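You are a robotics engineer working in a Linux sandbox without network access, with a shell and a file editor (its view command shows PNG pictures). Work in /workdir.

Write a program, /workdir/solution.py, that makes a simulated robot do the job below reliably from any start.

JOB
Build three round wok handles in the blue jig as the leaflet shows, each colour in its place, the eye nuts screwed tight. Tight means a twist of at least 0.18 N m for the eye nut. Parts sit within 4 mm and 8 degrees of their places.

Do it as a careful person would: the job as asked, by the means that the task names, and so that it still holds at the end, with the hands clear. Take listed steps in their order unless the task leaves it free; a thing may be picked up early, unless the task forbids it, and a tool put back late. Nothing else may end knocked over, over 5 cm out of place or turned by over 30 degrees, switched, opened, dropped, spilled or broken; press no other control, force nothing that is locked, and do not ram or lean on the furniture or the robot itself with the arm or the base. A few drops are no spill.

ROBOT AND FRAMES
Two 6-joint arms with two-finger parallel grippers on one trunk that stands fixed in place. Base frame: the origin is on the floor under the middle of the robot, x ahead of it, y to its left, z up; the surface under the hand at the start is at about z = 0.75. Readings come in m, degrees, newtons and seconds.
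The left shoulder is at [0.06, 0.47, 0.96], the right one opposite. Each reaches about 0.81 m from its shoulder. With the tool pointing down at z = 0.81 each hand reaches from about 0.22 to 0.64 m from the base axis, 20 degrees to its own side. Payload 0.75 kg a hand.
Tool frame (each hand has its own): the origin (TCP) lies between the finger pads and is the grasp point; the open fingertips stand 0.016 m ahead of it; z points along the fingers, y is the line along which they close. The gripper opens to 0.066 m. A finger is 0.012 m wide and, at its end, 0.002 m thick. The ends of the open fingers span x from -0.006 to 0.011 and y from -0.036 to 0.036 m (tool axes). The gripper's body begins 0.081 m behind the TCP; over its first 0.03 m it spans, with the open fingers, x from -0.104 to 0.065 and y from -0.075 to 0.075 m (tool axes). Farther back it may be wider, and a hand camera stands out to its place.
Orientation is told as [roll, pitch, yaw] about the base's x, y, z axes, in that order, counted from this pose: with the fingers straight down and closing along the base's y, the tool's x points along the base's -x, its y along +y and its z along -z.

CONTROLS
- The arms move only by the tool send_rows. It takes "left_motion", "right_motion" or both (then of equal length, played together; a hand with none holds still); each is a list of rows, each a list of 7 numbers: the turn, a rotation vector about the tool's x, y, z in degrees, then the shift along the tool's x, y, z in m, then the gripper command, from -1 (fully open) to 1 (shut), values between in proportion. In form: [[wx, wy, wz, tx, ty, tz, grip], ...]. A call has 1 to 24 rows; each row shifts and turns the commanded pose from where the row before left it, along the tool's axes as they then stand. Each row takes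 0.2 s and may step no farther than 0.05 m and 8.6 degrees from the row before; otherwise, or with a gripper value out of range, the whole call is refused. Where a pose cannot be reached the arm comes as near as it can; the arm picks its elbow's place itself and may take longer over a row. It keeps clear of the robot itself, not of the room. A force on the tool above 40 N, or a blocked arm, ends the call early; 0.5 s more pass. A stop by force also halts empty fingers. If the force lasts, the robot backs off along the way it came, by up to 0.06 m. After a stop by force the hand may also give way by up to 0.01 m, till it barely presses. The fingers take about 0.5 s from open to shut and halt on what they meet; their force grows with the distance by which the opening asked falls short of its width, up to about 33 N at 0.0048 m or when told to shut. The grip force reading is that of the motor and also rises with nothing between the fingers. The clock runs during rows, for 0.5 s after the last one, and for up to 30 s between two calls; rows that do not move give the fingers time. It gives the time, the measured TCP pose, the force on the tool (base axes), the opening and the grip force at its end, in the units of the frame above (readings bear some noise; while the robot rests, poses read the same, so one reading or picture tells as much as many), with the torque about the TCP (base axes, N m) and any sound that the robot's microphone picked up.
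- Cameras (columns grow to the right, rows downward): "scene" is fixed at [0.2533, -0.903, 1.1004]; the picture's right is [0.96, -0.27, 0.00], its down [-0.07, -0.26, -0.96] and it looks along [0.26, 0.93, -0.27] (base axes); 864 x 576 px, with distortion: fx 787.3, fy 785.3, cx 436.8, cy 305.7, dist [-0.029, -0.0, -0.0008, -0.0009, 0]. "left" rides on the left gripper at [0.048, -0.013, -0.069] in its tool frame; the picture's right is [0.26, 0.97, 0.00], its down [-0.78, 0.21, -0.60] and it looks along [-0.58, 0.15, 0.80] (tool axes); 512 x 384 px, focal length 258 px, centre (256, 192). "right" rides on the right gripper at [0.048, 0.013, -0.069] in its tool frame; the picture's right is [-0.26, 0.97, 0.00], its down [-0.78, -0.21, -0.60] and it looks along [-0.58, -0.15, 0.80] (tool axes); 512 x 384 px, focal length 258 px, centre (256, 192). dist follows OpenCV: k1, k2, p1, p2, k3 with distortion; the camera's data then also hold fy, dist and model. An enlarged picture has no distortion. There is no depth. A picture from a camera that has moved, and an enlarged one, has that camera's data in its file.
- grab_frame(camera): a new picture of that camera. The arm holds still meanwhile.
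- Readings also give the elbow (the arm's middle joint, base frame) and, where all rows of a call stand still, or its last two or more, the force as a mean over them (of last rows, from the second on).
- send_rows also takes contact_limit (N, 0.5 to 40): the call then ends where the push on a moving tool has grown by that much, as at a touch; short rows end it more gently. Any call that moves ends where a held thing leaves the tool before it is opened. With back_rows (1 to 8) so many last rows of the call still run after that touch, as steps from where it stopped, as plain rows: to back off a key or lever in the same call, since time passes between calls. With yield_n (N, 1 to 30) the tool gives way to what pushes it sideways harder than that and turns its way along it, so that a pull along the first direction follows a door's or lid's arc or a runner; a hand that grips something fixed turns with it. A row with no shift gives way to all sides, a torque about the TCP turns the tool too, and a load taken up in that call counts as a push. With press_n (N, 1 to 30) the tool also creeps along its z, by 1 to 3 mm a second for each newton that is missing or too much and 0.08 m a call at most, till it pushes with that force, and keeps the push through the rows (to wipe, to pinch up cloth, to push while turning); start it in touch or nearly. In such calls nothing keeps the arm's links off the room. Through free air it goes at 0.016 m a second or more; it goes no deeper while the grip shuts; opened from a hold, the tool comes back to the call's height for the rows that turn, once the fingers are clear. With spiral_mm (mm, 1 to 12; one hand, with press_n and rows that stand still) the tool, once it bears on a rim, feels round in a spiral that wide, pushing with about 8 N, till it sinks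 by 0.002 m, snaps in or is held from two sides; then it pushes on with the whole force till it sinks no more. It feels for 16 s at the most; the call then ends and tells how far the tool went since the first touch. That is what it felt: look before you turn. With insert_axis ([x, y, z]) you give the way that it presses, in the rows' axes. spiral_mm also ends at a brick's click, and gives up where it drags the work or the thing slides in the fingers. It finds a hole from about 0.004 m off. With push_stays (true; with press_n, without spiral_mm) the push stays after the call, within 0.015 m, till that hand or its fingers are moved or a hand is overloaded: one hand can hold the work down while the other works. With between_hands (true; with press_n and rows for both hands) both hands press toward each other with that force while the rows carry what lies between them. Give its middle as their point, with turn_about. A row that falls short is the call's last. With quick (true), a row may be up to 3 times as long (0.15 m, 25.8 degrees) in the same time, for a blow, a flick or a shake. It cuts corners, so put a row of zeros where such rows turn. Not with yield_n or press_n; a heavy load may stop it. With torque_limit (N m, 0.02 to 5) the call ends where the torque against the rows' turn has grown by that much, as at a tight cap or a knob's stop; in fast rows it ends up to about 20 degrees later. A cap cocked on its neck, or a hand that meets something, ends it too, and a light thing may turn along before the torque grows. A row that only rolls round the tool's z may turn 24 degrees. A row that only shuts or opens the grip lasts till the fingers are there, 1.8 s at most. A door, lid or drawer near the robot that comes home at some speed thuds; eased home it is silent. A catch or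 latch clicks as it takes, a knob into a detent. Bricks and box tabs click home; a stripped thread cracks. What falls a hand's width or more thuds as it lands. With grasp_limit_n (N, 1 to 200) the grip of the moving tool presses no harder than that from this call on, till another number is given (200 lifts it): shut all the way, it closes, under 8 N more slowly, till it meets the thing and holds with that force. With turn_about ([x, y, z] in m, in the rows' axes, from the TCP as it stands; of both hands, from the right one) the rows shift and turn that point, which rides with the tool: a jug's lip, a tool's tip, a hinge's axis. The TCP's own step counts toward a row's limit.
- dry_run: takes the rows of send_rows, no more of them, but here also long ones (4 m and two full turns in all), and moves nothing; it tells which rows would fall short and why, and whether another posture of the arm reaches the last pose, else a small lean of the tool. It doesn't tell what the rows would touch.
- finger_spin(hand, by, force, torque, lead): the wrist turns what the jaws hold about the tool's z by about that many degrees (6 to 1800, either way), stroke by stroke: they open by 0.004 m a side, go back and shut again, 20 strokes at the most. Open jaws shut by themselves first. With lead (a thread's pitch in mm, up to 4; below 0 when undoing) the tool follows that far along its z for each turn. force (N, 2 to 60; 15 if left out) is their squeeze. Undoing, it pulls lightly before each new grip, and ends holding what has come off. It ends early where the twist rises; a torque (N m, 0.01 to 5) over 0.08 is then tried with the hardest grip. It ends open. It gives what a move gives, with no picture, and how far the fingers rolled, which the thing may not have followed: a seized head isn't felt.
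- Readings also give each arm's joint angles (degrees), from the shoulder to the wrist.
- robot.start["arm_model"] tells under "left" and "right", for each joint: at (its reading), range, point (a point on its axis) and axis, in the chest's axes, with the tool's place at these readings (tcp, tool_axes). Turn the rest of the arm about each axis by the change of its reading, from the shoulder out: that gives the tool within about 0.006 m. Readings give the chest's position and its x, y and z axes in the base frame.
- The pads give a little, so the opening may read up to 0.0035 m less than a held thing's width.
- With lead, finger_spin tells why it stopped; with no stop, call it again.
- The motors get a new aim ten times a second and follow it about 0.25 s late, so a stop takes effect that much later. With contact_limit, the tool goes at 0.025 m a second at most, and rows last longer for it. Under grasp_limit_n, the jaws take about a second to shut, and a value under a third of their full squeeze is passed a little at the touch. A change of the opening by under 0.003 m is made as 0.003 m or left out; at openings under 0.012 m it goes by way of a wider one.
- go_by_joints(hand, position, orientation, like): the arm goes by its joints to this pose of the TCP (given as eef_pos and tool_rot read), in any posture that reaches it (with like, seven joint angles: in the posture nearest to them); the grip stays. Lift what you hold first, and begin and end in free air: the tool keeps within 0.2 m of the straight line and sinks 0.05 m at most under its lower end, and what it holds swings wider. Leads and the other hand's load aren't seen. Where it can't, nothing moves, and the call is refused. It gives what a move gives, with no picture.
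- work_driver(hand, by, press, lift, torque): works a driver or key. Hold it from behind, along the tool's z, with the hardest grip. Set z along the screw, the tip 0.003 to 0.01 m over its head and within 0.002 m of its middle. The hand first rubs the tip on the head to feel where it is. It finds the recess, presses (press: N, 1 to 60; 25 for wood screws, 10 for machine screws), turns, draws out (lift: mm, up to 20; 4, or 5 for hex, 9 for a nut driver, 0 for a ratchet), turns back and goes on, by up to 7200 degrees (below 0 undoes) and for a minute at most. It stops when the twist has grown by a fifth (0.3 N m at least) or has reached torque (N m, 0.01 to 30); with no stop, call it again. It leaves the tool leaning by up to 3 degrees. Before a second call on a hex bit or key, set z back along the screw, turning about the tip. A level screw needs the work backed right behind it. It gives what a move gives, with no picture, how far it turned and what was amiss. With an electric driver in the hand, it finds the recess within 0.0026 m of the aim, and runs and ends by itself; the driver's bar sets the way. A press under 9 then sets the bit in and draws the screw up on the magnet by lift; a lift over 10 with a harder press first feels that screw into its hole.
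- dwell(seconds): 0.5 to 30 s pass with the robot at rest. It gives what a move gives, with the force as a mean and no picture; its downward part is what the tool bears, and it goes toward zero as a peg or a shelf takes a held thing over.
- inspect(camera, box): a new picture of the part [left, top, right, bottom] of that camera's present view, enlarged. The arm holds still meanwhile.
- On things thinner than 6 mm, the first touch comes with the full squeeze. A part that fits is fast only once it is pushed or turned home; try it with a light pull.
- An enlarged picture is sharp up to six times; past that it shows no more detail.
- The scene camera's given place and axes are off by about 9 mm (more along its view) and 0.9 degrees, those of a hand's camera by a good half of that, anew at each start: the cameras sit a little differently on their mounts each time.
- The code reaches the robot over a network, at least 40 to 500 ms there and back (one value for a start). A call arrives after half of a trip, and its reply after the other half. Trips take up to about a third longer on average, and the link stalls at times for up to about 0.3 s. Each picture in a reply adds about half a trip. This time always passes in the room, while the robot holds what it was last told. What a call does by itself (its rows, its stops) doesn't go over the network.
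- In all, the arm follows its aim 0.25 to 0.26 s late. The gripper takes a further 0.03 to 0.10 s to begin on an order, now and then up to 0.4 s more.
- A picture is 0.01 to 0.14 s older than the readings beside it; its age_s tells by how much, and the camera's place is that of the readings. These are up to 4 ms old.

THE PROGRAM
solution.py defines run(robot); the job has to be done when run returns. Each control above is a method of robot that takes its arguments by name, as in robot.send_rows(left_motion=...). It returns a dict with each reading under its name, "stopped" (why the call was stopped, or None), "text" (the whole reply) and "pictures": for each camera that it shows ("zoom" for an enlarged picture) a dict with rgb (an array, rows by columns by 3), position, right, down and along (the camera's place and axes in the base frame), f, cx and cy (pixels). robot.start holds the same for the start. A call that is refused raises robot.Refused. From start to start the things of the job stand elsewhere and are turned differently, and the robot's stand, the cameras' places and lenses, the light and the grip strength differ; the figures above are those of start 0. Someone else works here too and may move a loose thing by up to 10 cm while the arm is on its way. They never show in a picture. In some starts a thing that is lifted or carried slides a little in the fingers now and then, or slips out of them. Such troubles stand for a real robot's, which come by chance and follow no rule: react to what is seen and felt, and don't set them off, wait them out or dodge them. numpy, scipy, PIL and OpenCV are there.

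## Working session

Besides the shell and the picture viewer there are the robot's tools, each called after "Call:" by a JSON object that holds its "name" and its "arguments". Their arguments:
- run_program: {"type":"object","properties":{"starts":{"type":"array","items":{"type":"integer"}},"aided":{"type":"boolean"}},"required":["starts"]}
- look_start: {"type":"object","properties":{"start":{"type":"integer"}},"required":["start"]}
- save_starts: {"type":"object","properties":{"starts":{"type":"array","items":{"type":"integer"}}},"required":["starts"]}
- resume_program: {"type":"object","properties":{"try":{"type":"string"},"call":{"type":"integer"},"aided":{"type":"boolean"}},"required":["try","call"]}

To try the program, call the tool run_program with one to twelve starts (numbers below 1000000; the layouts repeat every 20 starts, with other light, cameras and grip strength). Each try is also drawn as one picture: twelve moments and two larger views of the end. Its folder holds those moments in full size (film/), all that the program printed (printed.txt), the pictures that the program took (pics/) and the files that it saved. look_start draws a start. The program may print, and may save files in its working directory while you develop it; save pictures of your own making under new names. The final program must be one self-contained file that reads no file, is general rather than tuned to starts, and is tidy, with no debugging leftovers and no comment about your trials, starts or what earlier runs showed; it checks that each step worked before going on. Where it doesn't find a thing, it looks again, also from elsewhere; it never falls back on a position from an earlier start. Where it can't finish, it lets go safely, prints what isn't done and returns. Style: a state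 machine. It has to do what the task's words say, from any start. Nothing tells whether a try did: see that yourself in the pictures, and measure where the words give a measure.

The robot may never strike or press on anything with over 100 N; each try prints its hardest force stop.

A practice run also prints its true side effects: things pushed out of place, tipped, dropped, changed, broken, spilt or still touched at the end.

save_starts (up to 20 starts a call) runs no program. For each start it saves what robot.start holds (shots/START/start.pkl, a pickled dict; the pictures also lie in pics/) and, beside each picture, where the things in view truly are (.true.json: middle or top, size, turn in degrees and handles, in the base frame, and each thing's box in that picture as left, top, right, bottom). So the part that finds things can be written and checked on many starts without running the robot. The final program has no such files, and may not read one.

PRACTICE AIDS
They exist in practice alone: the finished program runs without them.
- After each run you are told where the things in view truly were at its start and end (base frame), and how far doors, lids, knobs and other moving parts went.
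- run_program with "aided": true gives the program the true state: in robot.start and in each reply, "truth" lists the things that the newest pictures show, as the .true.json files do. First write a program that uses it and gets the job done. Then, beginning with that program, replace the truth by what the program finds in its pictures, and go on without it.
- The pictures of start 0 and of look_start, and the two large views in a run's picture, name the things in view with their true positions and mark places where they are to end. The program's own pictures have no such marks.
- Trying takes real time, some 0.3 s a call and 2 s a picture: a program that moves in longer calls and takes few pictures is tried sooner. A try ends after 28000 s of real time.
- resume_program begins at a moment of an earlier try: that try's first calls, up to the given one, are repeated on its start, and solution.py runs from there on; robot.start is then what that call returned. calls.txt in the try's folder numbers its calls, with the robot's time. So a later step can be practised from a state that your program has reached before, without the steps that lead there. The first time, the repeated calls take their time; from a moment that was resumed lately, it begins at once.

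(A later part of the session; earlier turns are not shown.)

```bash
cd /workdir; cat src/a_geo.py src/b_shapes.py src/c_view.py
```

```text
"""Builds three round wok handles in the blue jig, as the leaflet shows."""
from collections import namedtuple
from itertools import combinations, product

import cv2
import numpy as np
from scipy.optimize import least_squares
from scipy.spatial import ConvexHull
from scipy.spatial.transform import Rotation

MM = 1e-3
DEG = np.pi / 180
TABLE = 0.75
UP = np.array([0.0, 0.0, 1.0])
FINGERS_DOWN = np.diag([-1.0, 1.0, -1.0])


# ---------------------------------------------------------------- geometry

def turn(vector):
    return cv2.Rodrigues(np.asarray(vector, float))[0]


def turn_vector(matrix):
    return Rotation.from_matrix(matrix).as_rotvec()


def frame(place=(0, 0, 0), axes=None):
    pose = np.eye(4)
    pose[:3, 3] = place
    if axes is not None:
        pose[:3, :3] = axes
    return pose


def frame_from_columns(place, columns):
    return frame(place, Rotation.from_matrix(np.transpose(columns)).as_matrix())


def inverse(pose):
    return frame(-pose[:3, :3].T @ pose[:3, 3], pose[:3, :3].T)


def nudge(six):
    return frame(six[:3], turn(six[3:6]))


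def moved(pose, shift):
    return frame(shift) @ pose


def apply(pose, points):
    return np.asarray(points) @ pose[:3, :3].T + pose[:3, 3]


def unit(vectors):
    return vectors / np.maximum(np.linalg.norm(vectors, axis=-1, keepdims=True), 1e-12)


def difference(start, end):
    """Shift and turn, in base axes, that lead from one pose to the other."""
    return np.r_[end[:3, 3] - start[:3, 3], turn_vector(end[:3, :3] @ start[:3, :3].T)]


def between(start, end, share):
    step = difference(start, end) * share
    return frame(start[:3, 3] + step[:3], turn(step[3:]) @ start[:3, :3])


def steps_needed(start, end, shift, angle):
    step = difference(start, end)
    return max(1, int(np.ceil(max(np.linalg.norm(step[:3]) / shift, np.linalg.norm(step[3:]) / angle))))


def heading(angle):
    return np.array([np.cos(angle), np.sin(angle), 0.0])


def yaw_of(pose):
    return np.arctan2(pose[1, 0], pose[0, 0])


def hand_axes(azimuth, lean):
    """Fingers down, leaning toward the azimuth, and closing along a level line."""
    return turn(UP * azimuth) @ turn([0, -lean, 0]) @ FINGERS_DOWN


def wrapped(angle, period=2 * np.pi):
    return (angle + period / 2) % period - period / 2


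def jaw_heading(pose):
    """The level direction of the plane between the jaws."""
    return np.arctan2(-pose[0, 1], pose[1, 1])


def roll_into_plane(pose, yaw):
    """The roll, from a little back to most of a half turn on, that lines the jaws up with an upright plane."""
    along_x, along_y, _ = heading(yaw + np.pi / 2) @ pose[:3, :3]
    return wrapped(np.arctan2(-along_x, along_y) - 60 * DEG, np.pi) + 60 * DEG


def level_distance(a, b):
    return np.linalg.norm(np.asarray(a)[..., :2] - np.asarray(b)[..., :2], axis=-1)


# ---------------------------------------------------------------- shapes
# A shape gives the edges that an eye at a given place sees, as points and tangents. Sizes are written in mm.

SIGHT_STEPS = np.r_[0.3, 0.6, 1, 1.5, 2:12, 12:70:2.5] * MM


def line(start, end, spacing):
    count = max(1, int(round(np.linalg.norm(end - start) / spacing)))
    shares = (np.arange(count)[:, None] + 0.5) / count
    return start + shares * (end - start), np.tile(unit(end - start), (count, 1))


def circle(radius, centre, spacing):
    a = np.linspace(0, 2 * np.pi, max(8, int(2 * np.pi * radius / spacing)), endpoint=False)
    return centre + radius * np.c_[np.cos(a), np.sin(a), 0 * a], np.c_[-np.sin(a), np.cos(a), 0 * a]


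def corners(half_x, half_y, centre):
    return centre + np.array([(-1, -1, 0), (1, -1, 0), (1, 1, 0), (-1, 1, 0)]) * (half_x, half_y, 0)


def rectangle(half_x, half_y, centre, spacing):
    points = corners(half_x, half_y, centre)
    return [line(a, b, spacing) for a, b in zip(points, np.roll(points, 1, 0))]


def box(half_x, half_y, height, spacing):
    uprights = [line(foot, foot + UP * height, spacing) for foot in corners(half_x, half_y, 0)]
    return rectangle(half_x, half_y, 0, spacing) + rectangle(half_x, half_y, UP * height, spacing) + uprights


class Shape:
    def edges(self, eye, spacing):
        raise NotImplementedError

    def contains(self, points):
        return np.zeros(points.shape[:-1], bool)

    def hides(self, points, eye):
        return self.contains(points[:, None] + SIGHT_STEPS[:, None] * unit(eye - points)[:, None]).any(1)

    def outline(self, eye, spacing):
        points, tangents = map(np.vstack, zip(*self.edges(eye, spacing)))
        seen = ~self.hides(points, eye)
        return points[seen], tangents[seen]


class Turned(Shape):
    """A round body: its profile as (radius, height) from the foot up, and the circles that show as edges.

    The bulk is a profile that holds the whole body. The body looks the same after each turn by its period."""
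    period = 0

    def __init__(self, profile, circles, bulk=None):
        self.profile, self.circles, bulk = (np.array(v, float).reshape(-1, 2) * MM for v in (profile, circles, bulk or profile))
        self.radius, self.height = bulk.max(0)
        levels = np.vstack([bulk] + [line(a, b, 8 * MM)[0] for a, b in zip(bulk, bulk[1:])])
        self.skin = np.vstack([circle(radius, UP * height, 8 * MM)[0] for radius, height in levels])

    def contains(self, points):
        heights = self.profile[:, 1] + np.arange(len(self.profile)) * 1e-8
        radii = np.interp(points[..., 2], heights, self.profile[:, 0], left=0, right=0)
        return np.hypot(points[..., 0], points[..., 1]) < radii - 0.06 * MM

    def edges(self, eye, spacing):
        found = [circle(radius, UP * height, spacing) for radius, height in self.circles]
        for (r0, z0), (r1, z1) in zip(self.profile, self.profile[1:]):
            if z1 - z0 < 1.2 * MM:
                continue
            cosine = (r0 + (r1 - r0) / (z1 - z0) * (eye[2] - z0)) / max(np.hypot(*eye[:2]), 1e-9)
            for side in (-1, 1) if abs(cosine) < 1 else ():
                out = heading(np.arctan2(eye[1], eye[0]) + side * np.arccos(cosine))
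                found.append(line(out * r0 + UP * z0, out * r1 + UP * z1, spacing))
        return found


class SocketRod(Turned):
    """A square foot, a collar and a long shank."""
    period, half_foot, chamfer, foot = np.pi / 2, 7.67 * MM, 2 * MM, 22 * MM

    def __init__(self):
        super().__init__([(11, 22), (11, 35), (3, 35), (3, 158.8), (1.8, 160)], [(11, 22), (11, 35), (3, 158.8)],
                         [(11.3, 0), (11.3, 35), (3, 35), (3, 160)])

    def contains(self, points):
        half = np.array([self.half_foot, self.half_foot, self.foot / 2])
        return super().contains(points) | (abs(points - UP * half[2]) < half - 0.06 * MM).all(-1)

    def edges(self, eye, spacing):
        foot = box(self.half_foot, self.half_foot, self.foot - self.chamfer, spacing)
        return super().edges(eye, spacing) + [(points + UP * self.chamfer, tangents) for points, tangents in foot]


class EyeNut(Turned):
    """A collar with a ring on top; the ring lies in the x-z plane."""
    period, ring, tube, middle = np.pi, 12 * MM, 2.5 * MM, 25.5 * MM

    def __init__(self):
        collar = [(9, 0), (9, 10.7), (8.2, 13.5)]
        super().__init__(collar, collar, [(9, 0), (9, 12), (14.5, 21), (14.5, 30), (7, 40)])

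    def contains(self, points):
        off_ring = np.hypot(np.hypot(points[..., 0], points[..., 2] - self.middle) - self.ring, points[..., 1])
        return super().contains(points) | (off_ring < self.tube - 0.15 * MM)

    def edges(self, eye, spacing):
        points, tangents = (v[:, [0, 2, 1]] for v in circle(self.ring, 0, spacing))
        points = points + UP * self.middle
        across = unit(np.cross(tangents, eye - points)) * self.tube
        return super().edges(eye, spacing) + [(points + across, tangents), (points - across, tangents)]


class Mouth(Shape):
    """The rim of one of the jig's pockets."""
    half = 8.4 * MM

    def edges(self, eye, spacing):
        return rectangle(self.half, self.half, 0, spacing)


class JigBlock(Shape):
    half_x, half_y, height, floor, pitch = np.array([32, 125, 25.7, 6, 85]) * MM
    dot, dot_radius = np.array([-20, 113, 25.7]) * MM, 6 * MM

    def hull(self):
        return np.vstack([corners(self.half_x, self.half_y, UP * z) for z in (0, self.height)])

    def mouth(self, place):
        return np.array([0, (1 - place) * self.pitch, self.height])

    def skin(self):
        across, along = np.meshgrid(np.linspace(-1, 1, 7) * self.half_x, np.linspace(-1, 1, 29) * (self.half_y + 0.02))
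        return np.vstack([np.c_[across.ravel(), along.ravel(), np.full(across.size, z)] for z in (self.height / 2, self.height)])

    def contains(self, points):
        return (abs(points) < np.array([self.half_x, self.half_y, self.height]) - 0.1 * MM).all(-1)

    def edges(self, eye, spacing):
        found = box(self.half_x, self.half_y, self.height, 2 * spacing) + [circle(self.dot_radius, self.dot, spacing)]
        for place in range(3):
            found += rectangle(Mouth.half, Mouth.half, self.mouth(place), spacing)
        return found


class Fingers(Shape):
    """Both fingers, in the tool's frame."""
    SHARP = [[(8.3, 0, 15.7), (-1.5, 0, 15.7)], [(-1.5, 0, 15.7), (-15.7, 4, -25)], [(8.3, 2.2, 15.7), (15.6, 17.7, -20)]]
    BULK = [[(8.3, 0, 15.7), (-1.5, 0, 15.7), (8.3, 2.2, 15.7), (-27, 5, -55), (23, 5, -55), (23, 34, -55), (-27, 34, -55)],
            [(25, 3, -30), (25, 26, -30), (28, 3, -42), (28, 34, -42), (15, 3, -60), (15, 34, -60)]]

    def __init__(self, width):
        self.width = width

    def both(self, groups):
        return [(np.array(g) * MM + (0, self.width / 2, 0)) * (1, side, 1) for g in groups for side in (-1, 1)]

    def edges(self, eye, spacing):
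        return [line(a + 0.07 * (b - a), b - 0.07 * (b - a), np.linalg.norm(b - a) / 16) for a, b in self.both(self.SHARP)]


JIG, MOUTH, ROD, NUT = JigBlock(), Mouth(), SocketRod(), EyeNut()
TIP = Turned([(3, -45), (3, -1.2), (1.8, 0)], [(3, -12.2), (1.8, 0)])
GUARD = Turned([(20, 0), (20, 2.2), (15.7, 2.2), (15.7, 11.5), (15.2, 12)], [(20, 2.2), (15.7, 2.2), (15.7, 11.5), (4.8, 12)])
LONG = Turned([(13.9, 0), (15.2, 15.5), (15.7, 31), (15.2, 46.5), (13.9, 62)], [(13.9, 0), (13.9, 62), (4.8, 62)])
BAND = Turned([(15.2, 0), (15.7, 0.5), (15.7, 11.5), (15.2, 12)], [(15.7, 0.5), (15.7, 11.5), (4.8, 12)])
END = Turned([(14.75, 0), (15.7, 10), (15.45, 17), (14.6, 23), (13.1, 27), (10.3, 30)], [(14.75, 0), (10.3, 30), (4.8, 30)])
CROWN = Turned([(r, z - 39) for r, z in END.profile / MM] + [(3, -9), (3, -1.2), (1.8, 0)], [(10.3, -9), (4.8, -9), (1.8, 0)])


# ---------------------------------------------------------------- pictures

class View:
    """A picture of a hand's camera, with the arm's joint angles and opening at that moment."""

    def __init__(self, picture, arm, joints, width):
        self.arm, self.joints, self.width = arm, joints, width
        self.focal, self.centre = picture["f"], np.array([picture["cx"], picture["cy"]]) - 0.5
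        self.rgb = np.asarray(picture["rgb"])
        logs = np.log(self.rgb.astype(np.float32) + 25)
        tones = np.dstack([logs.mean(2), 1.5 * (logs[..., 0] - logs[..., 1]), 1.5 * (logs[..., 1] - logs[..., 2])])
        tones = cv2.GaussianBlur(tones, (0, 0), 0.9)
        self.slopes = [cv2.Sobel(tones, -1, 1, 0, scale=1 / 8), cv2.Sobel(tones, -1, 0, 1, scale=1 / 8)]
        self.free = np.ones(self.rgb.shape[:2], np.uint8)
        self.maps, self.camera = None, arm.camera(joints)

    def project(self, points):
        """Pixels of points that are given in the camera's frame."""
        return self.focal * points[..., :2] / np.maximum(points[..., 2:], 2 * MM) + self.centre

    def pixels(self, points):
        return self.project(apply(inverse(self.camera), points))

    def on_level(self, pixels, height):
        camera = self.camera
        rays = np.c_[(pixels - self.centre) / self.focal, np.ones(len(pixels))] @ camera[:3, :3].T
        return camera[:3, 3] + rays * (height - camera[2, 3]) / np.minimum(rays[:, 2:], -1e-3)

    def patch(self, points, margin=0):
        """Mask of the hull of points that are given in the camera's frame."""
        hull = cv2.convexHull(np.clip(self.project(points), -2e4, 2e4).round().astype(np.int32))
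        mask = cv2.fillConvexPoly(np.zeros_like(self.free), hull, 1)
        return cv2.polylines(mask, [hull], True, 1, 2 * margin + 1)

    def leave_out(self, points, margin=2):
        """Disregards the part of the picture that the hull of these points covers."""
        self.free = self.free & (1 - self.patch(apply(inverse(self.camera), points), margin + int(self.focal / 150)))

    def leave_out_fingers(self, tool, width):
        for points in Fingers(width).both(Fingers.BULK):
            self.leave_out(apply(tool, points))

    def shows(self, pixels):
        rows, columns = self.free.shape
        inside = ((pixels > 3) & (pixels < (columns - 4, rows - 4))).all(-1)
        whole = pixels[inside].round().astype(int)
        inside[inside] = self.free[whole[:, 1], whole[:, 0]] > 0
        return inside

    def slope_along(self, pixels, directions):
        """How fast brightness and colour change at these pixels along these directions."""
        u, v = pixels[..., 0].astype(np.float32), pixels[..., 1].astype(np.float32)
        return sum(cv2.remap(self.slopes[k], u, v, cv2.INTER_LINEAR) * directions[..., k, None] for k in (0, 1))

    def edge_maps(self):
        """For each of eight directions, how clearly an edge across it lies near each pixel (0 to 255)."""
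        if self.maps is None:
            self.maps = []
            for cosine, sine, _ in map(heading, np.arange(8) * np.pi / 8):
                across = np.linalg.norm(self.slopes[0] * cosine + self.slopes[1] * sine, axis=2)
                along = np.linalg.norm(self.slopes[1] * cosine - self.slopes[0] * sine, axis=2)
                clear = np.maximum(across - along, 0)
                clear = cv2.dilate(np.uint8(255 * clear / (clear + 0.02)), np.ones((3, 3)))
                self.maps.append(cv2.GaussianBlur(clear, (0, 0), 1))
            self.maps = np.array(self.maps)
        return self.maps

    def colour_at(self, points):
        pixels = self.pixels(points)
        whole = pixels[self.shows(pixels)].round().astype(int)
        return np.median(self.rgb[whole[:, 1], whole[:, 0]], axis=0) + 5.0 if len(whole) else np.full(3, np.nan)

    def blue(self):
        """Mask of what has the jig's colour, judged against the table."""
        logs = np.log(cv2.GaussianBlur(self.rgb, (0, 0), 1.2).astype(np.float32) + 8)
        coolness = logs[..., 2] - logs[..., 0]
        return (coolness > np.percentile(coolness[self.free > 0], 20) + 0.53).astype(np.uint8) * self.free


Sight = namedtuple("Sight", "view shape pose")
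Fit = namedtuple("Fit", "values support spread")


def contour(sight, apart=4):
    """The shape's visible edge points, with their pixels and their normals in the picture."""
    view, shape, pose = sight
    spacing = apart * max(np.linalg.norm(pose[:3, 3]), 0.05) / view.focal
    points, tangents = shape.outline(inverse(pose)[:3, 3], spacing)
    ahead = apply(pose, points)
    pixels = view.project(ahead)
    shown = view.shows(pixels) & (ahead[:, 2] > 0.02)
    along = unit(view.project(apply(pose, points + 0.1 * MM * tangents)) - pixels)[shown]
    return points[shown], pixels[shown], np.c_[along[:, 1], -along[:, 0]]


def direction_bins(normals):
    return (np.arctan2(normals[..., 1], normals[..., 0]) * 8 / np.pi).round().astype(int) % 8


def best_shift(sight, reach):
    """The shift across the line of sight, of up to reach m, that lays the shape best on the picture's edges."""
    view, _, pose = sight
    points, pixels, normals = contour(sight)
    if len(points) < 4:
        return np.zeros(3)
    metres = np.median(apply(pose, points)[:, 2]) / view.focal
    span = int(reach / metres) + 1
    maps = np.pad(np.where(view.free, view.edge_maps(), np.uint8(40)), ((0, 0), (span, span), (span, span)), constant_values=40)
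    votes = np.zeros((2 * span + 1, 2 * span + 1), np.float32)
    for (u, v), direction in zip(pixels.round().astype(int), direction_bins(normals)):
        votes += maps[direction, v:v + 2 * span + 1, u:u + 2 * span + 1]
    offsets = np.arange(-span, span + 1) ** 2 / span ** 2
    return np.r_[np.subtract(cv2.minMaxLoc(votes * (1 - 0.12 * (offsets + offsets[:, None])))[3], span) * metres, 0]


def nearest_edges(view, pixels, normals, reach):
    """How far along each normal the best edge lies, and how clear that edge is (0 to 1)."""
    offsets = np.arange(-np.ceil(2.5 * reach) - 1, np.ceil(2.5 * reach) + 1.1, 0.5)
    probes = pixels[:, None] + offsets[:, None] * normals[:, None]
    beside = 1.3 * np.c_[-normals[:, 1], normals[:, 0]][:, None]
    strength = np.linalg.norm(sum(view.slope_along(probes + k * beside, normals[:, None]) for k in (-1, 0, 1)), axis=2) / 3
    peak = np.zeros(strength.shape, bool)
    peak[:, 1:-1] = (strength[:, 1:-1] >= strength[:, :-2]) & (strength[:, 1:-1] > strength[:, 2:])
    merit = peak * strength ** 2.5 / (strength ** 2 + 0.02 ** 2) * np.exp(-0.5 * (offsets / reach) ** 2)
    rows, best = np.arange(len(pixels)), np.clip(merit.argmax(1), 1, len(offsets) - 2)
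    before, top, after = (strength[rows, best + k] for k in (-1, 0, 1))
    fine = np.clip(0.5 * (before - after) / np.minimum(before - 2 * top + after, -1e-9), -0.5, 0.5)
    return offsets[best] + 0.5 * fine, peak[rows, best] * top ** 2 / (top ** 2 + 0.015 ** 2)


def fit_edges(model, doubt, start=None, reaches=(6, 4, 3, 2, 1.5, 1.2, 1, 1)):
    """Finds the values for which the sights that model(values) gives lie on the pictures' edges.

    The values are expected to be zero, give or take their doubt. The result tells for each sight
    which share of its outline the picture bears out (not a number where it is out of view)."""
    doubt = np.array(doubt, float)
    scaled = np.zeros(len(doubt)) if start is None else start / doubt
    for reach in reaches:
        sights = model(scaled * doubt)
        marks = [contour(sight) for sight in sights]
        used = [k for k, mark in enumerate(marks) if len(mark[0]) > 3]
        if not used:
            return Fit(scaled * doubt, np.full(len(sights), np.nan), doubt)
        offsets, clarity = map(np.concatenate, zip(*[nearest_edges(sights[k].view, *marks[k][1:], reach) for k in used]))

        def drift(values):
            now = model(values * doubt)
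            return np.concatenate([((now[k].view.project(apply(now[k].pose, marks[k][0])) - marks[k][1]) * marks[k][2]).sum(1)
                                   for k in used])

        slopes = np.stack([drift(scaled + 1e-3 * axis) * 1e3 for axis in np.eye(len(doubt))], 1)
        step = np.zeros(len(doubt))
        for _ in range(4):
            weights = clarity / (1 + ((slopes @ step - offsets) / (0.6 * reach)) ** 2) / (2 * reach) ** 2
            normal = slopes.T @ (weights[:, None] * slopes) + np.eye(len(doubt))
            step = np.linalg.solve(normal, slopes.T @ (weights * offsets) - scaled)
        scaled = scaled + step
    borne_out = clarity * np.exp(-0.5 * ((slopes @ step - offsets) / 0.8) ** 2)
    support = np.full(len(sights), np.nan)
    support[used] = [part.mean() for part in np.split(borne_out, np.cumsum([len(marks[k][0]) for k in used])[:-1])]
    return Fit(scaled * doubt, support, np.sqrt(np.diag(np.linalg.inv(normal))) * doubt)


def sighting(view, shape, guess, reach, tilt=0.3 * DEG, spin=1e-5, depth=2 * MM):
    """The pose of a shape that one picture shows within reach of the guess, and its support."""
    to_camera = inverse(view.camera)
    pose = moved(to_camera @ guess, best_shift(Sight(view, shape, to_camera @ guess), reach))
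    fit = fit_edges(lambda values: [Sight(view, shape, moved(pose, values[:3]) @ frame(axes=turn(values[3:])))],
                    [2 * MM, 2 * MM, depth, tilt, tilt, spin], reaches=(5, 4, 3, 2, 1.5, 1.2, 1))
    pose = moved(pose, fit.values[:3]) @ frame(axes=turn(fit.values[3:]))
    return view.camera @ pose, np.nan_to_num(fit.support[0])
```

```bash
cd /workdir; cat src/d_arm.py src/e_calib.py src/f_room.py
```

```text
# ---------------------------------------------------------------- arms

class Trouble(Exception):
    """A step did not work out."""


class Arm:
    """One arm with its hand's camera. Poses are true ones: the readings, corrected by the calibration."""
    JOINTS = [0, 1, 3, 4, 5, 6]
    LEAD = np.array([0.06, 0.95, 0.18, 0.08, 0.08, 0.08]) * DEG
    WEIGHTS = np.array([1, 1, 1, 0.2, 0.2, 0.2])
    OPENING, EASY_STRETCH, FULL_STRETCH = 0.066, 0.568, 0.585

    def __init__(self, robot, side):
        self.robot, self.side = robot, side
        model, chest = robot.start["arm_model"][side], np.array(robot.start["chest position"])
        self.rest = np.radians(model["at"])[self.JOINTS]
        self.limits = np.radians(model["range"])[self.JOINTS]
        self.axes = unit(np.array(model["axis"])[self.JOINTS])
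        self.pivots = np.array(model["point"])[self.JOINTS] + chest
        self.rest_pose = frame_from_columns(np.array(model["tcp"]) + chest, model["tool_axes"])
        self.shoulder = self.pivots[1]
        self.told_mount = inverse(self.rest_pose) @ self.told_camera(robot.start["pictures"][side])
        self.mount, self.offsets = self.told_mount, np.zeros(6)
        picture = robot.start["pictures"][side]
        self.focal, self.centre, self.size = picture["f"], (picture["cx"], picture["cy"]), np.shape(picture["rgb"])[1::-1]
        self.lead, self.grip = np.zeros(6), -1.0
        self.note(robot.start)

    @staticmethod
    def told_camera(picture):
        return frame_from_columns(picture["position"], [picture["right"], picture["down"], picture["along"]])

    def chain(self, joints, with_slopes=False):
        """The tool's pose at these joint angles and, if asked for, how it moves with each of them."""
        pose, axes, pivots = np.eye(4), [], []
        for axis, pivot, angle in zip(self.axes, self.pivots, joints - self.rest):
            axes.append(pose[:3, :3] @ axis)
            pivots.append(apply(pose, pivot))
            swing = turn(axis * angle)
            pose = pose @ frame(pivot - swing @ pivot, swing)
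        pose = pose @ self.rest_pose
        if not with_slopes:
            return pose
        return pose, np.vstack([np.cross(axes, pose[:3, 3] - np.array(pivots)).T, np.transpose(axes)])

    def solve(self, goal, joints, rounds=25, damping=1e-6):
        for _ in range(rounds):
            pose, slopes = self.chain(joints, True)
            slopes = slopes * self.WEIGHTS[:, None]
            step = np.linalg.solve(slopes.T @ slopes + damping * np.eye(6), slopes.T @ (difference(pose, goal) * self.WEIGHTS))
            joints = joints + step * min(1, 0.3 / max(abs(step).max(), 1e-9))
            if abs(step).max() < 1e-5:
                break
        return joints

    def note(self, reply):
        told = frame(reply[self.side + "_eef_pos"],
                     Rotation.from_euler("xyz", reply[self.side + "_tool_rot"], degrees=True).as_matrix() @ FINGERS_DOWN)
        self.joints = self.solve(told, np.radians(reply[self.side + "_joint angles"])[self.JOINTS], 1, 0.015)
        self.width = reply[self.side + "_gripper_width"]
        self.reply = reply

    @property
    def pose(self):
        return self.chain(self.joints + self.offsets)

    def camera(self, joints):
        return self.chain(joints + self.offsets) @ self.mount

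    def bearing(self, point):
        return np.arctan2(point[1] - self.shoulder[1], point[0] - self.shoulder[0])

    def stretch(self, pose):
        """Distance from the shoulder to the wrist when the tool has this pose."""
        return np.linalg.norm(apply(pose, (0, 0, -0.2)) - self.shoulder)

    def posture(self, pose):
        """Joint angles for a pose, with the elbow up and the wrist bent down."""
        swing = wrapped(self.bearing(pose[:3, 3]) - self.bearing(self.rest_pose[:3, 3])) * self.axes[0][2]
        return self.solve(pose, np.array([self.rest[0] + swing, 0.5, 1.2, 0, 1.0, 0]), 40)

    def can_take(self, pose, bend=14 * DEG, stretch=FULL_STRETCH):
        if self.stretch(pose) > stretch:
            return False
        joints = self.posture(pose)
        return (abs(difference(self.chain(joints), pose)).max() < 1e-3 and joints[4] > bend and abs(joints[3]) < 80 * DEG
                and (joints > self.limits[:, 0] + 0.1).all() and (joints < self.limits[:, 1] - 0.1).all())

    def rows(self, start, end):
        count = steps_needed(start, end, 0.048, 8.3 * DEG)
        poses = [between(start, end, k / count) for k in range(count + 1)]
        steps = [inverse(a) @ b for a, b in zip(poses, poses[1:])]
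        return [[*np.degrees(turn_vector(s[:3, :3])).tolist(), *s[:3, 3].tolist(), self.grip] for s in steps]

    def send(self, rows, **options):
        for first in range(0, len(rows), 24):
            self.note(self.robot.send_rows(**{self.side + "_motion": rows[first:first + 24]}, **options))
            if self.reply["stopped"]:
                break
        return self.reply["stopped"]

    def follow(self, path, **options):
        """Plays a list of joint angles, and tells why it was stopped, if it was.

        Friction lets a joint follow only when its command leads it. So a lead is added in the
        direction of travel, and taken off at the end lest the joint creep on."""
        at, lead, commands = self.joints, self.lead, [self.joints + self.lead]
        for joints in path:
            moving = abs(joints - at) > 0.08 * self.LEAD
            at, lead = np.where(moving, joints, at), np.where(moving, np.sign(joints - at) * self.LEAD, lead)
            commands.append(at + lead)
        poses = [self.chain(joints) for joints in commands + [at + lead, at]]
        stopped = self.send([row for a, b in zip(poses, poses[1:]) for row in self.rows(a, b)], **options)
        self.lead = lead if stopped else np.zeros(6)
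        return stopped

    def go(self, *goals, pace=0.04, **options):
        """Moves in straight lines through the goals, easing in and out, by at most so many m a row."""
        path, pose, joints = [], self.pose, self.joints + self.offsets
        for goal in goals:
            count = steps_needed(pose, goal, pace / 1.5, 5 * DEG) + 2
            for share in np.arange(1, count + 1) / count:
                joints = self.solve(between(pose, goal, share ** 2 * (3 - 2 * share)), joints)
                path.append(joints - self.offsets)
            pose = goal
        return self.follow(path, **options)

    def dipped(self, depth):
        """The joint angles with the tool that much lower by a turn of the shoulder alone."""
        slopes = self.chain(self.joints + self.offsets, True)[1]
        return self.joints - np.eye(6)[1] * depth / slopes[2, 1]

    def dip(self, depth, **options):
        """Lowers the tool by the shoulder alone: the other joints stay stuck, so it does not wander."""
        count = int(abs(depth) / (1.5 * MM)) + 2
        return self.follow([self.dipped(depth * (k + 1) / count) for k in range(count)], **options)

    def sink(self, height, push=12 * MM):
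        """Dips to that height and tells whether it got there before the command led by so much."""
        excess = 0
        while (wanted := self.pose[2, 3] - height) > 1.5 * MM:
            if excess > push:
                self.lead = self.dipped(excess) - self.joints
                return False
            self.dip(wanted)
            excess += max(self.pose[2, 3] - height, 0)
        return True

    def settle(self, goal, across, along, load=np.eye(4), tries=5):
        """Corrects the place of the tool, or of its load, till it is that near the goal, level and in height."""
        for attempt in range(tries):
            miss = difference(self.pose @ load, goal)
            if np.hypot(*miss[:2]) < across and abs(miss[2]) < along and (attempt or abs(miss[3:]).max() < DEG):
                break
            self.go(goal @ inverse(load))

    def roll(self, angle, **options):
        """Turns the tool about its own axis by the last joint alone."""
        count = int(abs(angle) / (22 * DEG)) + 1
        return self.send([[0, 0, angle / DEG / count, 0, 0, 0, self.grip]] * count, **options)

    def rolled(self, pose):
        """How far the tool is turned about its own axis from that pose: from a quarter turn back to three forward."""
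        return wrapped(yaw_of(inverse(pose) @ self.pose) - np.pi / 2) + np.pi / 2

    def twist(self):
        """The torque that the tool exerts about its own axis."""
        return -self.pose[:3, 2] @ self.reply[self.side + "_moment"]

    def lean_down(self, depth):
        """Lets the command lead downward by that depth beyond the shoulder's friction, or not at all."""
        lead = self.dipped(depth) - self.joints
        lead += np.sign(lead) * self.LEAD
        self.send(self.rows(self.chain(self.joints + self.lead), self.chain(self.joints + lead)))
        self.lead = lead

    def shut(self):
        self.grip = 1.0
        self.send([[0, 0, 0, 0, 0, 0, self.grip]] * 3)

    def set_jaws(self, width, **options):
        grip, self.grip = self.grip, float(np.clip(1 - 2 * width / self.OPENING, -1, 1))
        if grip != self.grip:
            self.send([[0, 0, 0, 0, 0, 0, self.grip]] * 2, **options)

    def look(self, point=None, zoom=1):
        """A picture of this hand's camera, enlarged around a point if one is given."""
        if point is None:
            picture = self.robot.grab_frame(camera=self.side)["pictures"][self.side]
        else:
            ahead = apply(inverse(self.camera(self.joints)), point)
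            half = np.divide(self.size, 2 * zoom)
            middle = np.clip(self.focal * ahead[:2] / ahead[2] + self.centre, half, self.size - half)
            picture = self.robot.inspect(camera=self.side, box=np.r_[middle - half, middle + half].round(1).tolist())["pictures"]["zoom"]
        joints = self.solve(self.told_camera(picture) @ inverse(self.told_mount), self.joints, 2, 1e-4)
        view = View(picture, self, joints, self.width)
        view.leave_out_fingers(self.chain(joints + self.offsets), self.width)
        return view

    def viewing(self, point, axes, distance, above_centre=0.0):
        """The tool's pose, with these axes, from which the camera sees the point that far away."""
        sight = axes @ self.mount[:3, :3] @ (0, -np.sin(above_centre), np.cos(above_centre))
        return frame(point - sight * distance - axes @ self.mount[:3, 3], axes)


# ---------------------------------------------------------------- calibration

MOUNT_DOUBT = np.array([5 * MM] * 3 + [0.4 * DEG] * 3)
OFFSET_DOUBT = np.array([1.5, 1.5, 1.5, 3, 3, 3]) * DEG


def find_mount(arm, views):
    """Sets where the camera truly sits on the hand from its pictures of the fingers, and tells whether that worked."""
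    def model(values):
        return [Sight(view, Fingers(view.width), inverse(arm.told_mount @ nudge(values))) for view in views]

    for view in views:
        view.free[:] = 1
    starts = [np.r_[np.array([u, v, 0]) * 5 * MM, 0, 0, 0] for u in (0, -1, 1) for v in (0, -1, 1)]
    best = max((fit_edges(model, MOUNT_DOUBT, start, (14, 10, 8, 6, 4, 3, 2, 1.5, 1, 1)) for start in starts),
               key=lambda fit: np.nanmean(fit.support))
    arm.mount = arm.told_mount @ nudge(best.values)
    say('  mount', best.values[:3] * 1e3, best.values[3:] / DEG, best.support)
    return np.nanmean(best.support) > 0.6


def jig_in_view(view, guess):
    """The jig's pose in the camera's frame and its support, starting from a rough pose in the base frame."""
    margin, tries = 52, []
    votes = cv2.resize(np.float32(2.0 * view.blue() - view.free), None, fx=0.5, fy=0.5, interpolation=cv2.INTER_AREA)
    for roll in np.arange(-9, 10, 3) * DEG:
        pose = inverse(view.camera) @ guess
        pose = frame(pose[:3, 3], turn(unit(pose[:3, 3]) * roll) @ pose[:3, :3])
        hull = cv2.convexHull(((view.project(apply(pose, JIG.hull())) + margin) / 2).round().astype(np.int32))
        canvas = cv2.fillConvexPoly(np.zeros(np.add(votes.shape, margin), np.float32), hull, 1.0)
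        _, overlap, _, spot = cv2.minMaxLoc(cv2.matchTemplate(canvas, votes, cv2.TM_CCORR))
        shift = (margin - 2 * np.array(spot)) * pose[2, 3] / view.focal
        tries.append((overlap, moved(pose, (*shift, 0))))
    rough, best = max(tries, key=lambda entry: entry[0])[1], (None, 0)
    for slide in np.array([0, -10, 10, -20, 20]) * MM:
        fit = fit_edges(lambda values: [Sight(view, JIG, rough @ nudge(values))], [10 * MM] * 3 + [3 * DEG] * 3,
                        np.eye(6)[1] * slide, (8, 6, 5, 4, 3, 2, 1.5, 1, 1))
        if fit.support[0] > best[1]:
            best = rough @ nudge(fit.values), fit.support[0]
        if best[1] > 0.8:
            break
    return best


def find_jig(views):
    """A rough pose of the jig, its y axis toward the yellow dot, or None."""
    found = []
    for view in views:
        count, labels, stats, _ = cv2.connectedComponentsWithStats(cv2.morphologyEx(view.blue(), cv2.MORPH_CLOSE, np.ones((5, 5))))
        for label in np.flatnonzero(stats[1:, cv2.CC_STAT_AREA] > 1500) + 1:
            points = view.on_level(np.argwhere(labels == label)[::5, ::-1], TABLE + JIG.height / 2)[:, :2]
            variances, directions = np.linalg.eigh(np.cov(points.T))
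            if abs(np.sqrt(3 * variances[1]) - JIG.half_y) > 0.025 or variances[0] > 0.03 ** 2:
                continue
            for along in (directions[:, 1], -directions[:, 1]):
                guess = frame((*points.mean(0), TABLE), turn(UP * np.arctan2(-along[0], along[1])))
                pose, support = jig_in_view(view, guess)
                if support > 0.6:
                    pose = view.camera @ pose
                    red, _, blue = view.colour_at(apply(pose, circle(2 * MM, JIG.dot, MM)[0]))
                    if red > 1.3 * blue:
                        found.append((support, frame((*pose[:2, 3], TABLE), turn(UP * np.arctan2(-pose[0, 1], pose[1, 1])))))
    return max(found, key=lambda entry: entry[0])[1] if found else None


def calibrate(arms, views, rough_jig):
    """Sets each arm's joint offsets from its views of the jig, and returns the jig's pose."""
    def adopt(values):
        for k, arm in enumerate(arms):
            arm.offsets = values[4 + 6 * k:][:6]
        for view in views:
            view.camera = view.arm.camera(view.joints)
        return moved(rough_jig, values[:3]) @ frame(axes=turn(UP * values[3]))

    def misses(scaled):
        jig = adopt(scaled * doubt)
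        gaps = [view.pixels(apply(jig, points)) - pixels for view, points, pixels in sighted]
        return np.r_[np.vstack(gaps).ravel() / 2, scaled]

    doubt = np.r_[0.03, 0.03, 0.3 * MM, 5 * DEG, np.tile(OFFSET_DOUBT, len(arms))]
    values = np.zeros(len(doubt))
    for _ in range(2):
        jig, sighted = adopt(values), []
        for view in views:
            if view.shows(view.pixels(apply(jig, JIG.hull()))).sum() >= 4:
                pose, support = jig_in_view(view, jig)
                if support > 0.65:
                    sighted.append((view, *contour(Sight(view, JIG, pose), 20)[:2]))
        if min(sum(entry[0].arm is arm for entry in sighted) for arm in arms) < 3:
            return None
        values = least_squares(misses, values / doubt, loss="soft_l1", max_nfev=20).x * doubt
        say('  calib', [sum(entry[0].arm is arm for entry in sighted) for arm in arms], values[:3] * 1e3, values[3:] / DEG, 'rms', np.sqrt(np.mean(misses(values / doubt) ** 2)) * 2)
    return adopt(values)


# ---------------------------------------------------------------- the parts, and the room between them

# seat: height of the foot in a finished handle; tips: height of the fingertips in a grip; reach: how far the
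# fingertips pass the axis; opening: of the jaws before a grip; girth: what they hold; leeway: of the aim
# at the entry; leans: from, best, to;
# plain: the least support that makes a sighting plain; colours: by place in the jig, from the yellow dot on.
Kind = namedtuple("Kind", "name shape seat tips reach opening girth leeway leans plain colours")


def part_kind(name, shape, sizes, leans, plain, colours):
    return Kind(name, shape, *np.array(sizes) * MM, np.array(leans) * DEG, plain, colours)


RODS = part_kind("socket rod", ROD, (0, 88, 8, 24, 6, 0.8), (14, 24, 46), 0.47, ("steel",) * 3)
GUARDS = part_kind("flame guard", GUARD, (35, 4.2, 3, 43, 31.4, 1), (10, 22, 46), 0.48, ("steel",) * 3)
LONGS = part_kind("long grip", LONG, (47, 26, 7, 45, 31.4, 1), (10, 22, 54), 0.42, ("beech", "green", "black"))
BANDS = part_kind("grip band", BAND, (109, 2.5, 3, 43, 31.4, 1), (10, 22, 46), 0.46, ("red", "white", "yellow"))
ENDS = part_kind("grip end", END, (121, 4.5, 5, 45, 31.4, 1), (10, 22, 46), 0.38, ("green", "black", "beech"))
NUTS = part_kind("eye nut", NUT, (151, 18.5, 6.4, 30, 5, 0.8), (8, 10, 28), 0.37, ("chrome",) * 3)
LEAFLET = [RODS, GUARDS, LONGS, BANDS, ENDS, NUTS]
RACK_FLOOR = 4 * MM


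class Part:
    """A part as last seen; it has no pose while it is missing. Its place is the jig's pocket that it is in or over, if any."""

    def __init__(self, kind, colour, pose=None):
        self.kind, self.colour, self.pose, self.place = kind, colour, pose, None

    def __str__(self):
        return "%s %s" % (self.colour, self.kind.name)

    @property
    def foot(self):
        return self.pose[:3, 3]

    @property
    def yaw(self):
        return yaw_of(self.pose)

    @property
    def middle(self):
        return apply(self.pose, UP * min(self.kind.shape.height, 0.06) / 2)

    def skin(self):
        return apply(self.pose, self.kind.shape.skin)


def upright(foot, yaw):
    return frame(foot, turn(UP * yaw))


def grip_pose(kind, foot, azimuth, lean):
    """The tool's pose for a grip on an upright part."""
    axes = hand_axes(azimuth, lean)
    height = kind.tips + 4.9 * MM * np.sin(lean) + kind.reach * np.cos(lean)
    return frame(foot + UP * height - axes @ (3.4 * MM, 0, 15.7 * MM - kind.reach), axes)


def backed_off(pose, distance):
    return pose @ frame((0, 0, -distance))


class Hand:
    """The room that a hand and its load take up, as convex lumps in the tool's frame."""
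    RAIL, HOUSING, WRIST = [(-19, 22), (-75, 75), (-100, -67)], [(-104, -20), (-24, 24), (-136, -100)], [(-34, 32), (-32, 32), (-230, -95)]

    def __init__(self, arm, width, load=None):
        camera = [(15, 66), arm.told_mount[1, 3] / MM + np.array([-19, 19]), (-100, -62)]
        self.lumps = [np.array(list(product(*spans))) * MM for spans in (self.RAIL, self.HOUSING, self.WRIST, camera)]
        self.lumps += Fingers(width).both(Fingers.BULK) + ([] if load is None else [load])
        self.faces = [np.unique(ConvexHull(lump).equations.round(6), axis=0) for lump in self.lumps]

    def skin(self, pose):
        return apply(pose, np.vstack([(lump[:, None] + lump).reshape(-1, 3) / 2 for lump in self.lumps[:8]]))

    def clearance(self, pose, obstacles):
        near = apply(inverse(pose), obstacles[np.linalg.norm(obstacles - pose[:3, 3], axis=1) < 0.26])
        gaps = [(near @ faces[:, :3].T + faces[:, 3]).max(1).min(initial=1) for faces in self.faces]
        return min(gaps + [apply(pose, np.vstack(self.lumps[:4]))[:, 2].min() - TABLE])


def descent(hand, pose, obstacles, wanted, step):
    """How much of the wanted way straight down is free for the hand."""
    depth = 0
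    while depth + step < wanted and hand.clearance(moved(pose, -UP * (depth + step)), obstacles) > 9 * MM:
        depth += step
    return depth


def strain(arm, hand, poses, obstacles):
    """How awkward these poses are for an arm; infinite if it cannot take them or they touch something."""
    stretch = max(arm.stretch(pose) for pose in poses)
    if stretch > arm.FULL_STRETCH:
        return np.inf
    gap = min(hand.clearance(pose, obstacles) for pose in poses)
    if gap < 3 * MM or not all(arm.can_take(pose) for pose in (poses[0], poses[-1])):
        return np.inf
    twist = wrapped(jaw_heading(poses[0]) - arm.bearing(poses[0][:3, 3]))
    return (max(0, 14 * MM - gap) / (4 * MM)) ** 2 + (max(0, stretch - 0.55) / 0.012) ** 2 + (twist / (50 * DEG)) ** 2


def raised(arm, pose, height, back=0.0):
    """The pose at that height or above, drawn back toward the shoulder as far as asked and as the reach needs."""
    inward = -heading(arm.bearing(pose[:3, 3]))
    pose = moved(pose, UP * max(0, height - pose[2, 3]) + inward * back)
    return moved(pose, inward * 1.2 * max(0, arm.stretch(pose) - 0.57))


def route(arm, hand, goal, obstacles, margin=22 * MM):
    """Poses that lead the hand to the goal with the most room, up to the margin, and by the shortest such way."""
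    start = arm.pose
    ways = [[start, raised(arm, start, height, back), raised(arm, goal, height, ahead), goal]
            for height in np.arange(0.8, 1.11, 0.05) for back in (0, 0.1) for ahead in (0, 0.1)]
    ways.sort(key=lambda way: sum(np.linalg.norm(a[:3, 3] - b[:3, 3]) for a, b in zip(way, way[1:])))
    ends = [(pose[:3, 3], hand.clearance(pose, obstacles) - 2 * MM) for pose in (start, goal)]

    def lack(pose):
        wanted = min([margin] + [gap + 0.2 * np.linalg.norm(pose[:3, 3] - point) for point, gap in ends])
        return wanted - hand.clearance(pose, obstacles)

    best = (np.inf, None)
    for way in ways:
        worst = 0
        for a, b in zip(way, way[1:]):
            for share in np.linspace(0, 1, steps_needed(a, b, 12 * MM, 5 * DEG) + 1):
                worst = worst if worst >= best[0] else max(worst, lack(between(a, b, share)))
        if worst < best[0] and all(arm.can_take(pose, 8 * DEG) for pose in way[1:-1]):
            best = worst, way
        if best[0] == 0:
            break
    if best[0] > margin:
        raise Trouble("there is no free way for the %s hand" % arm.side)
    return [b for a, b in zip(best[1], best[1][1:]) if b is goal or abs(difference(a, b)).max() > 2 * MM]
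```

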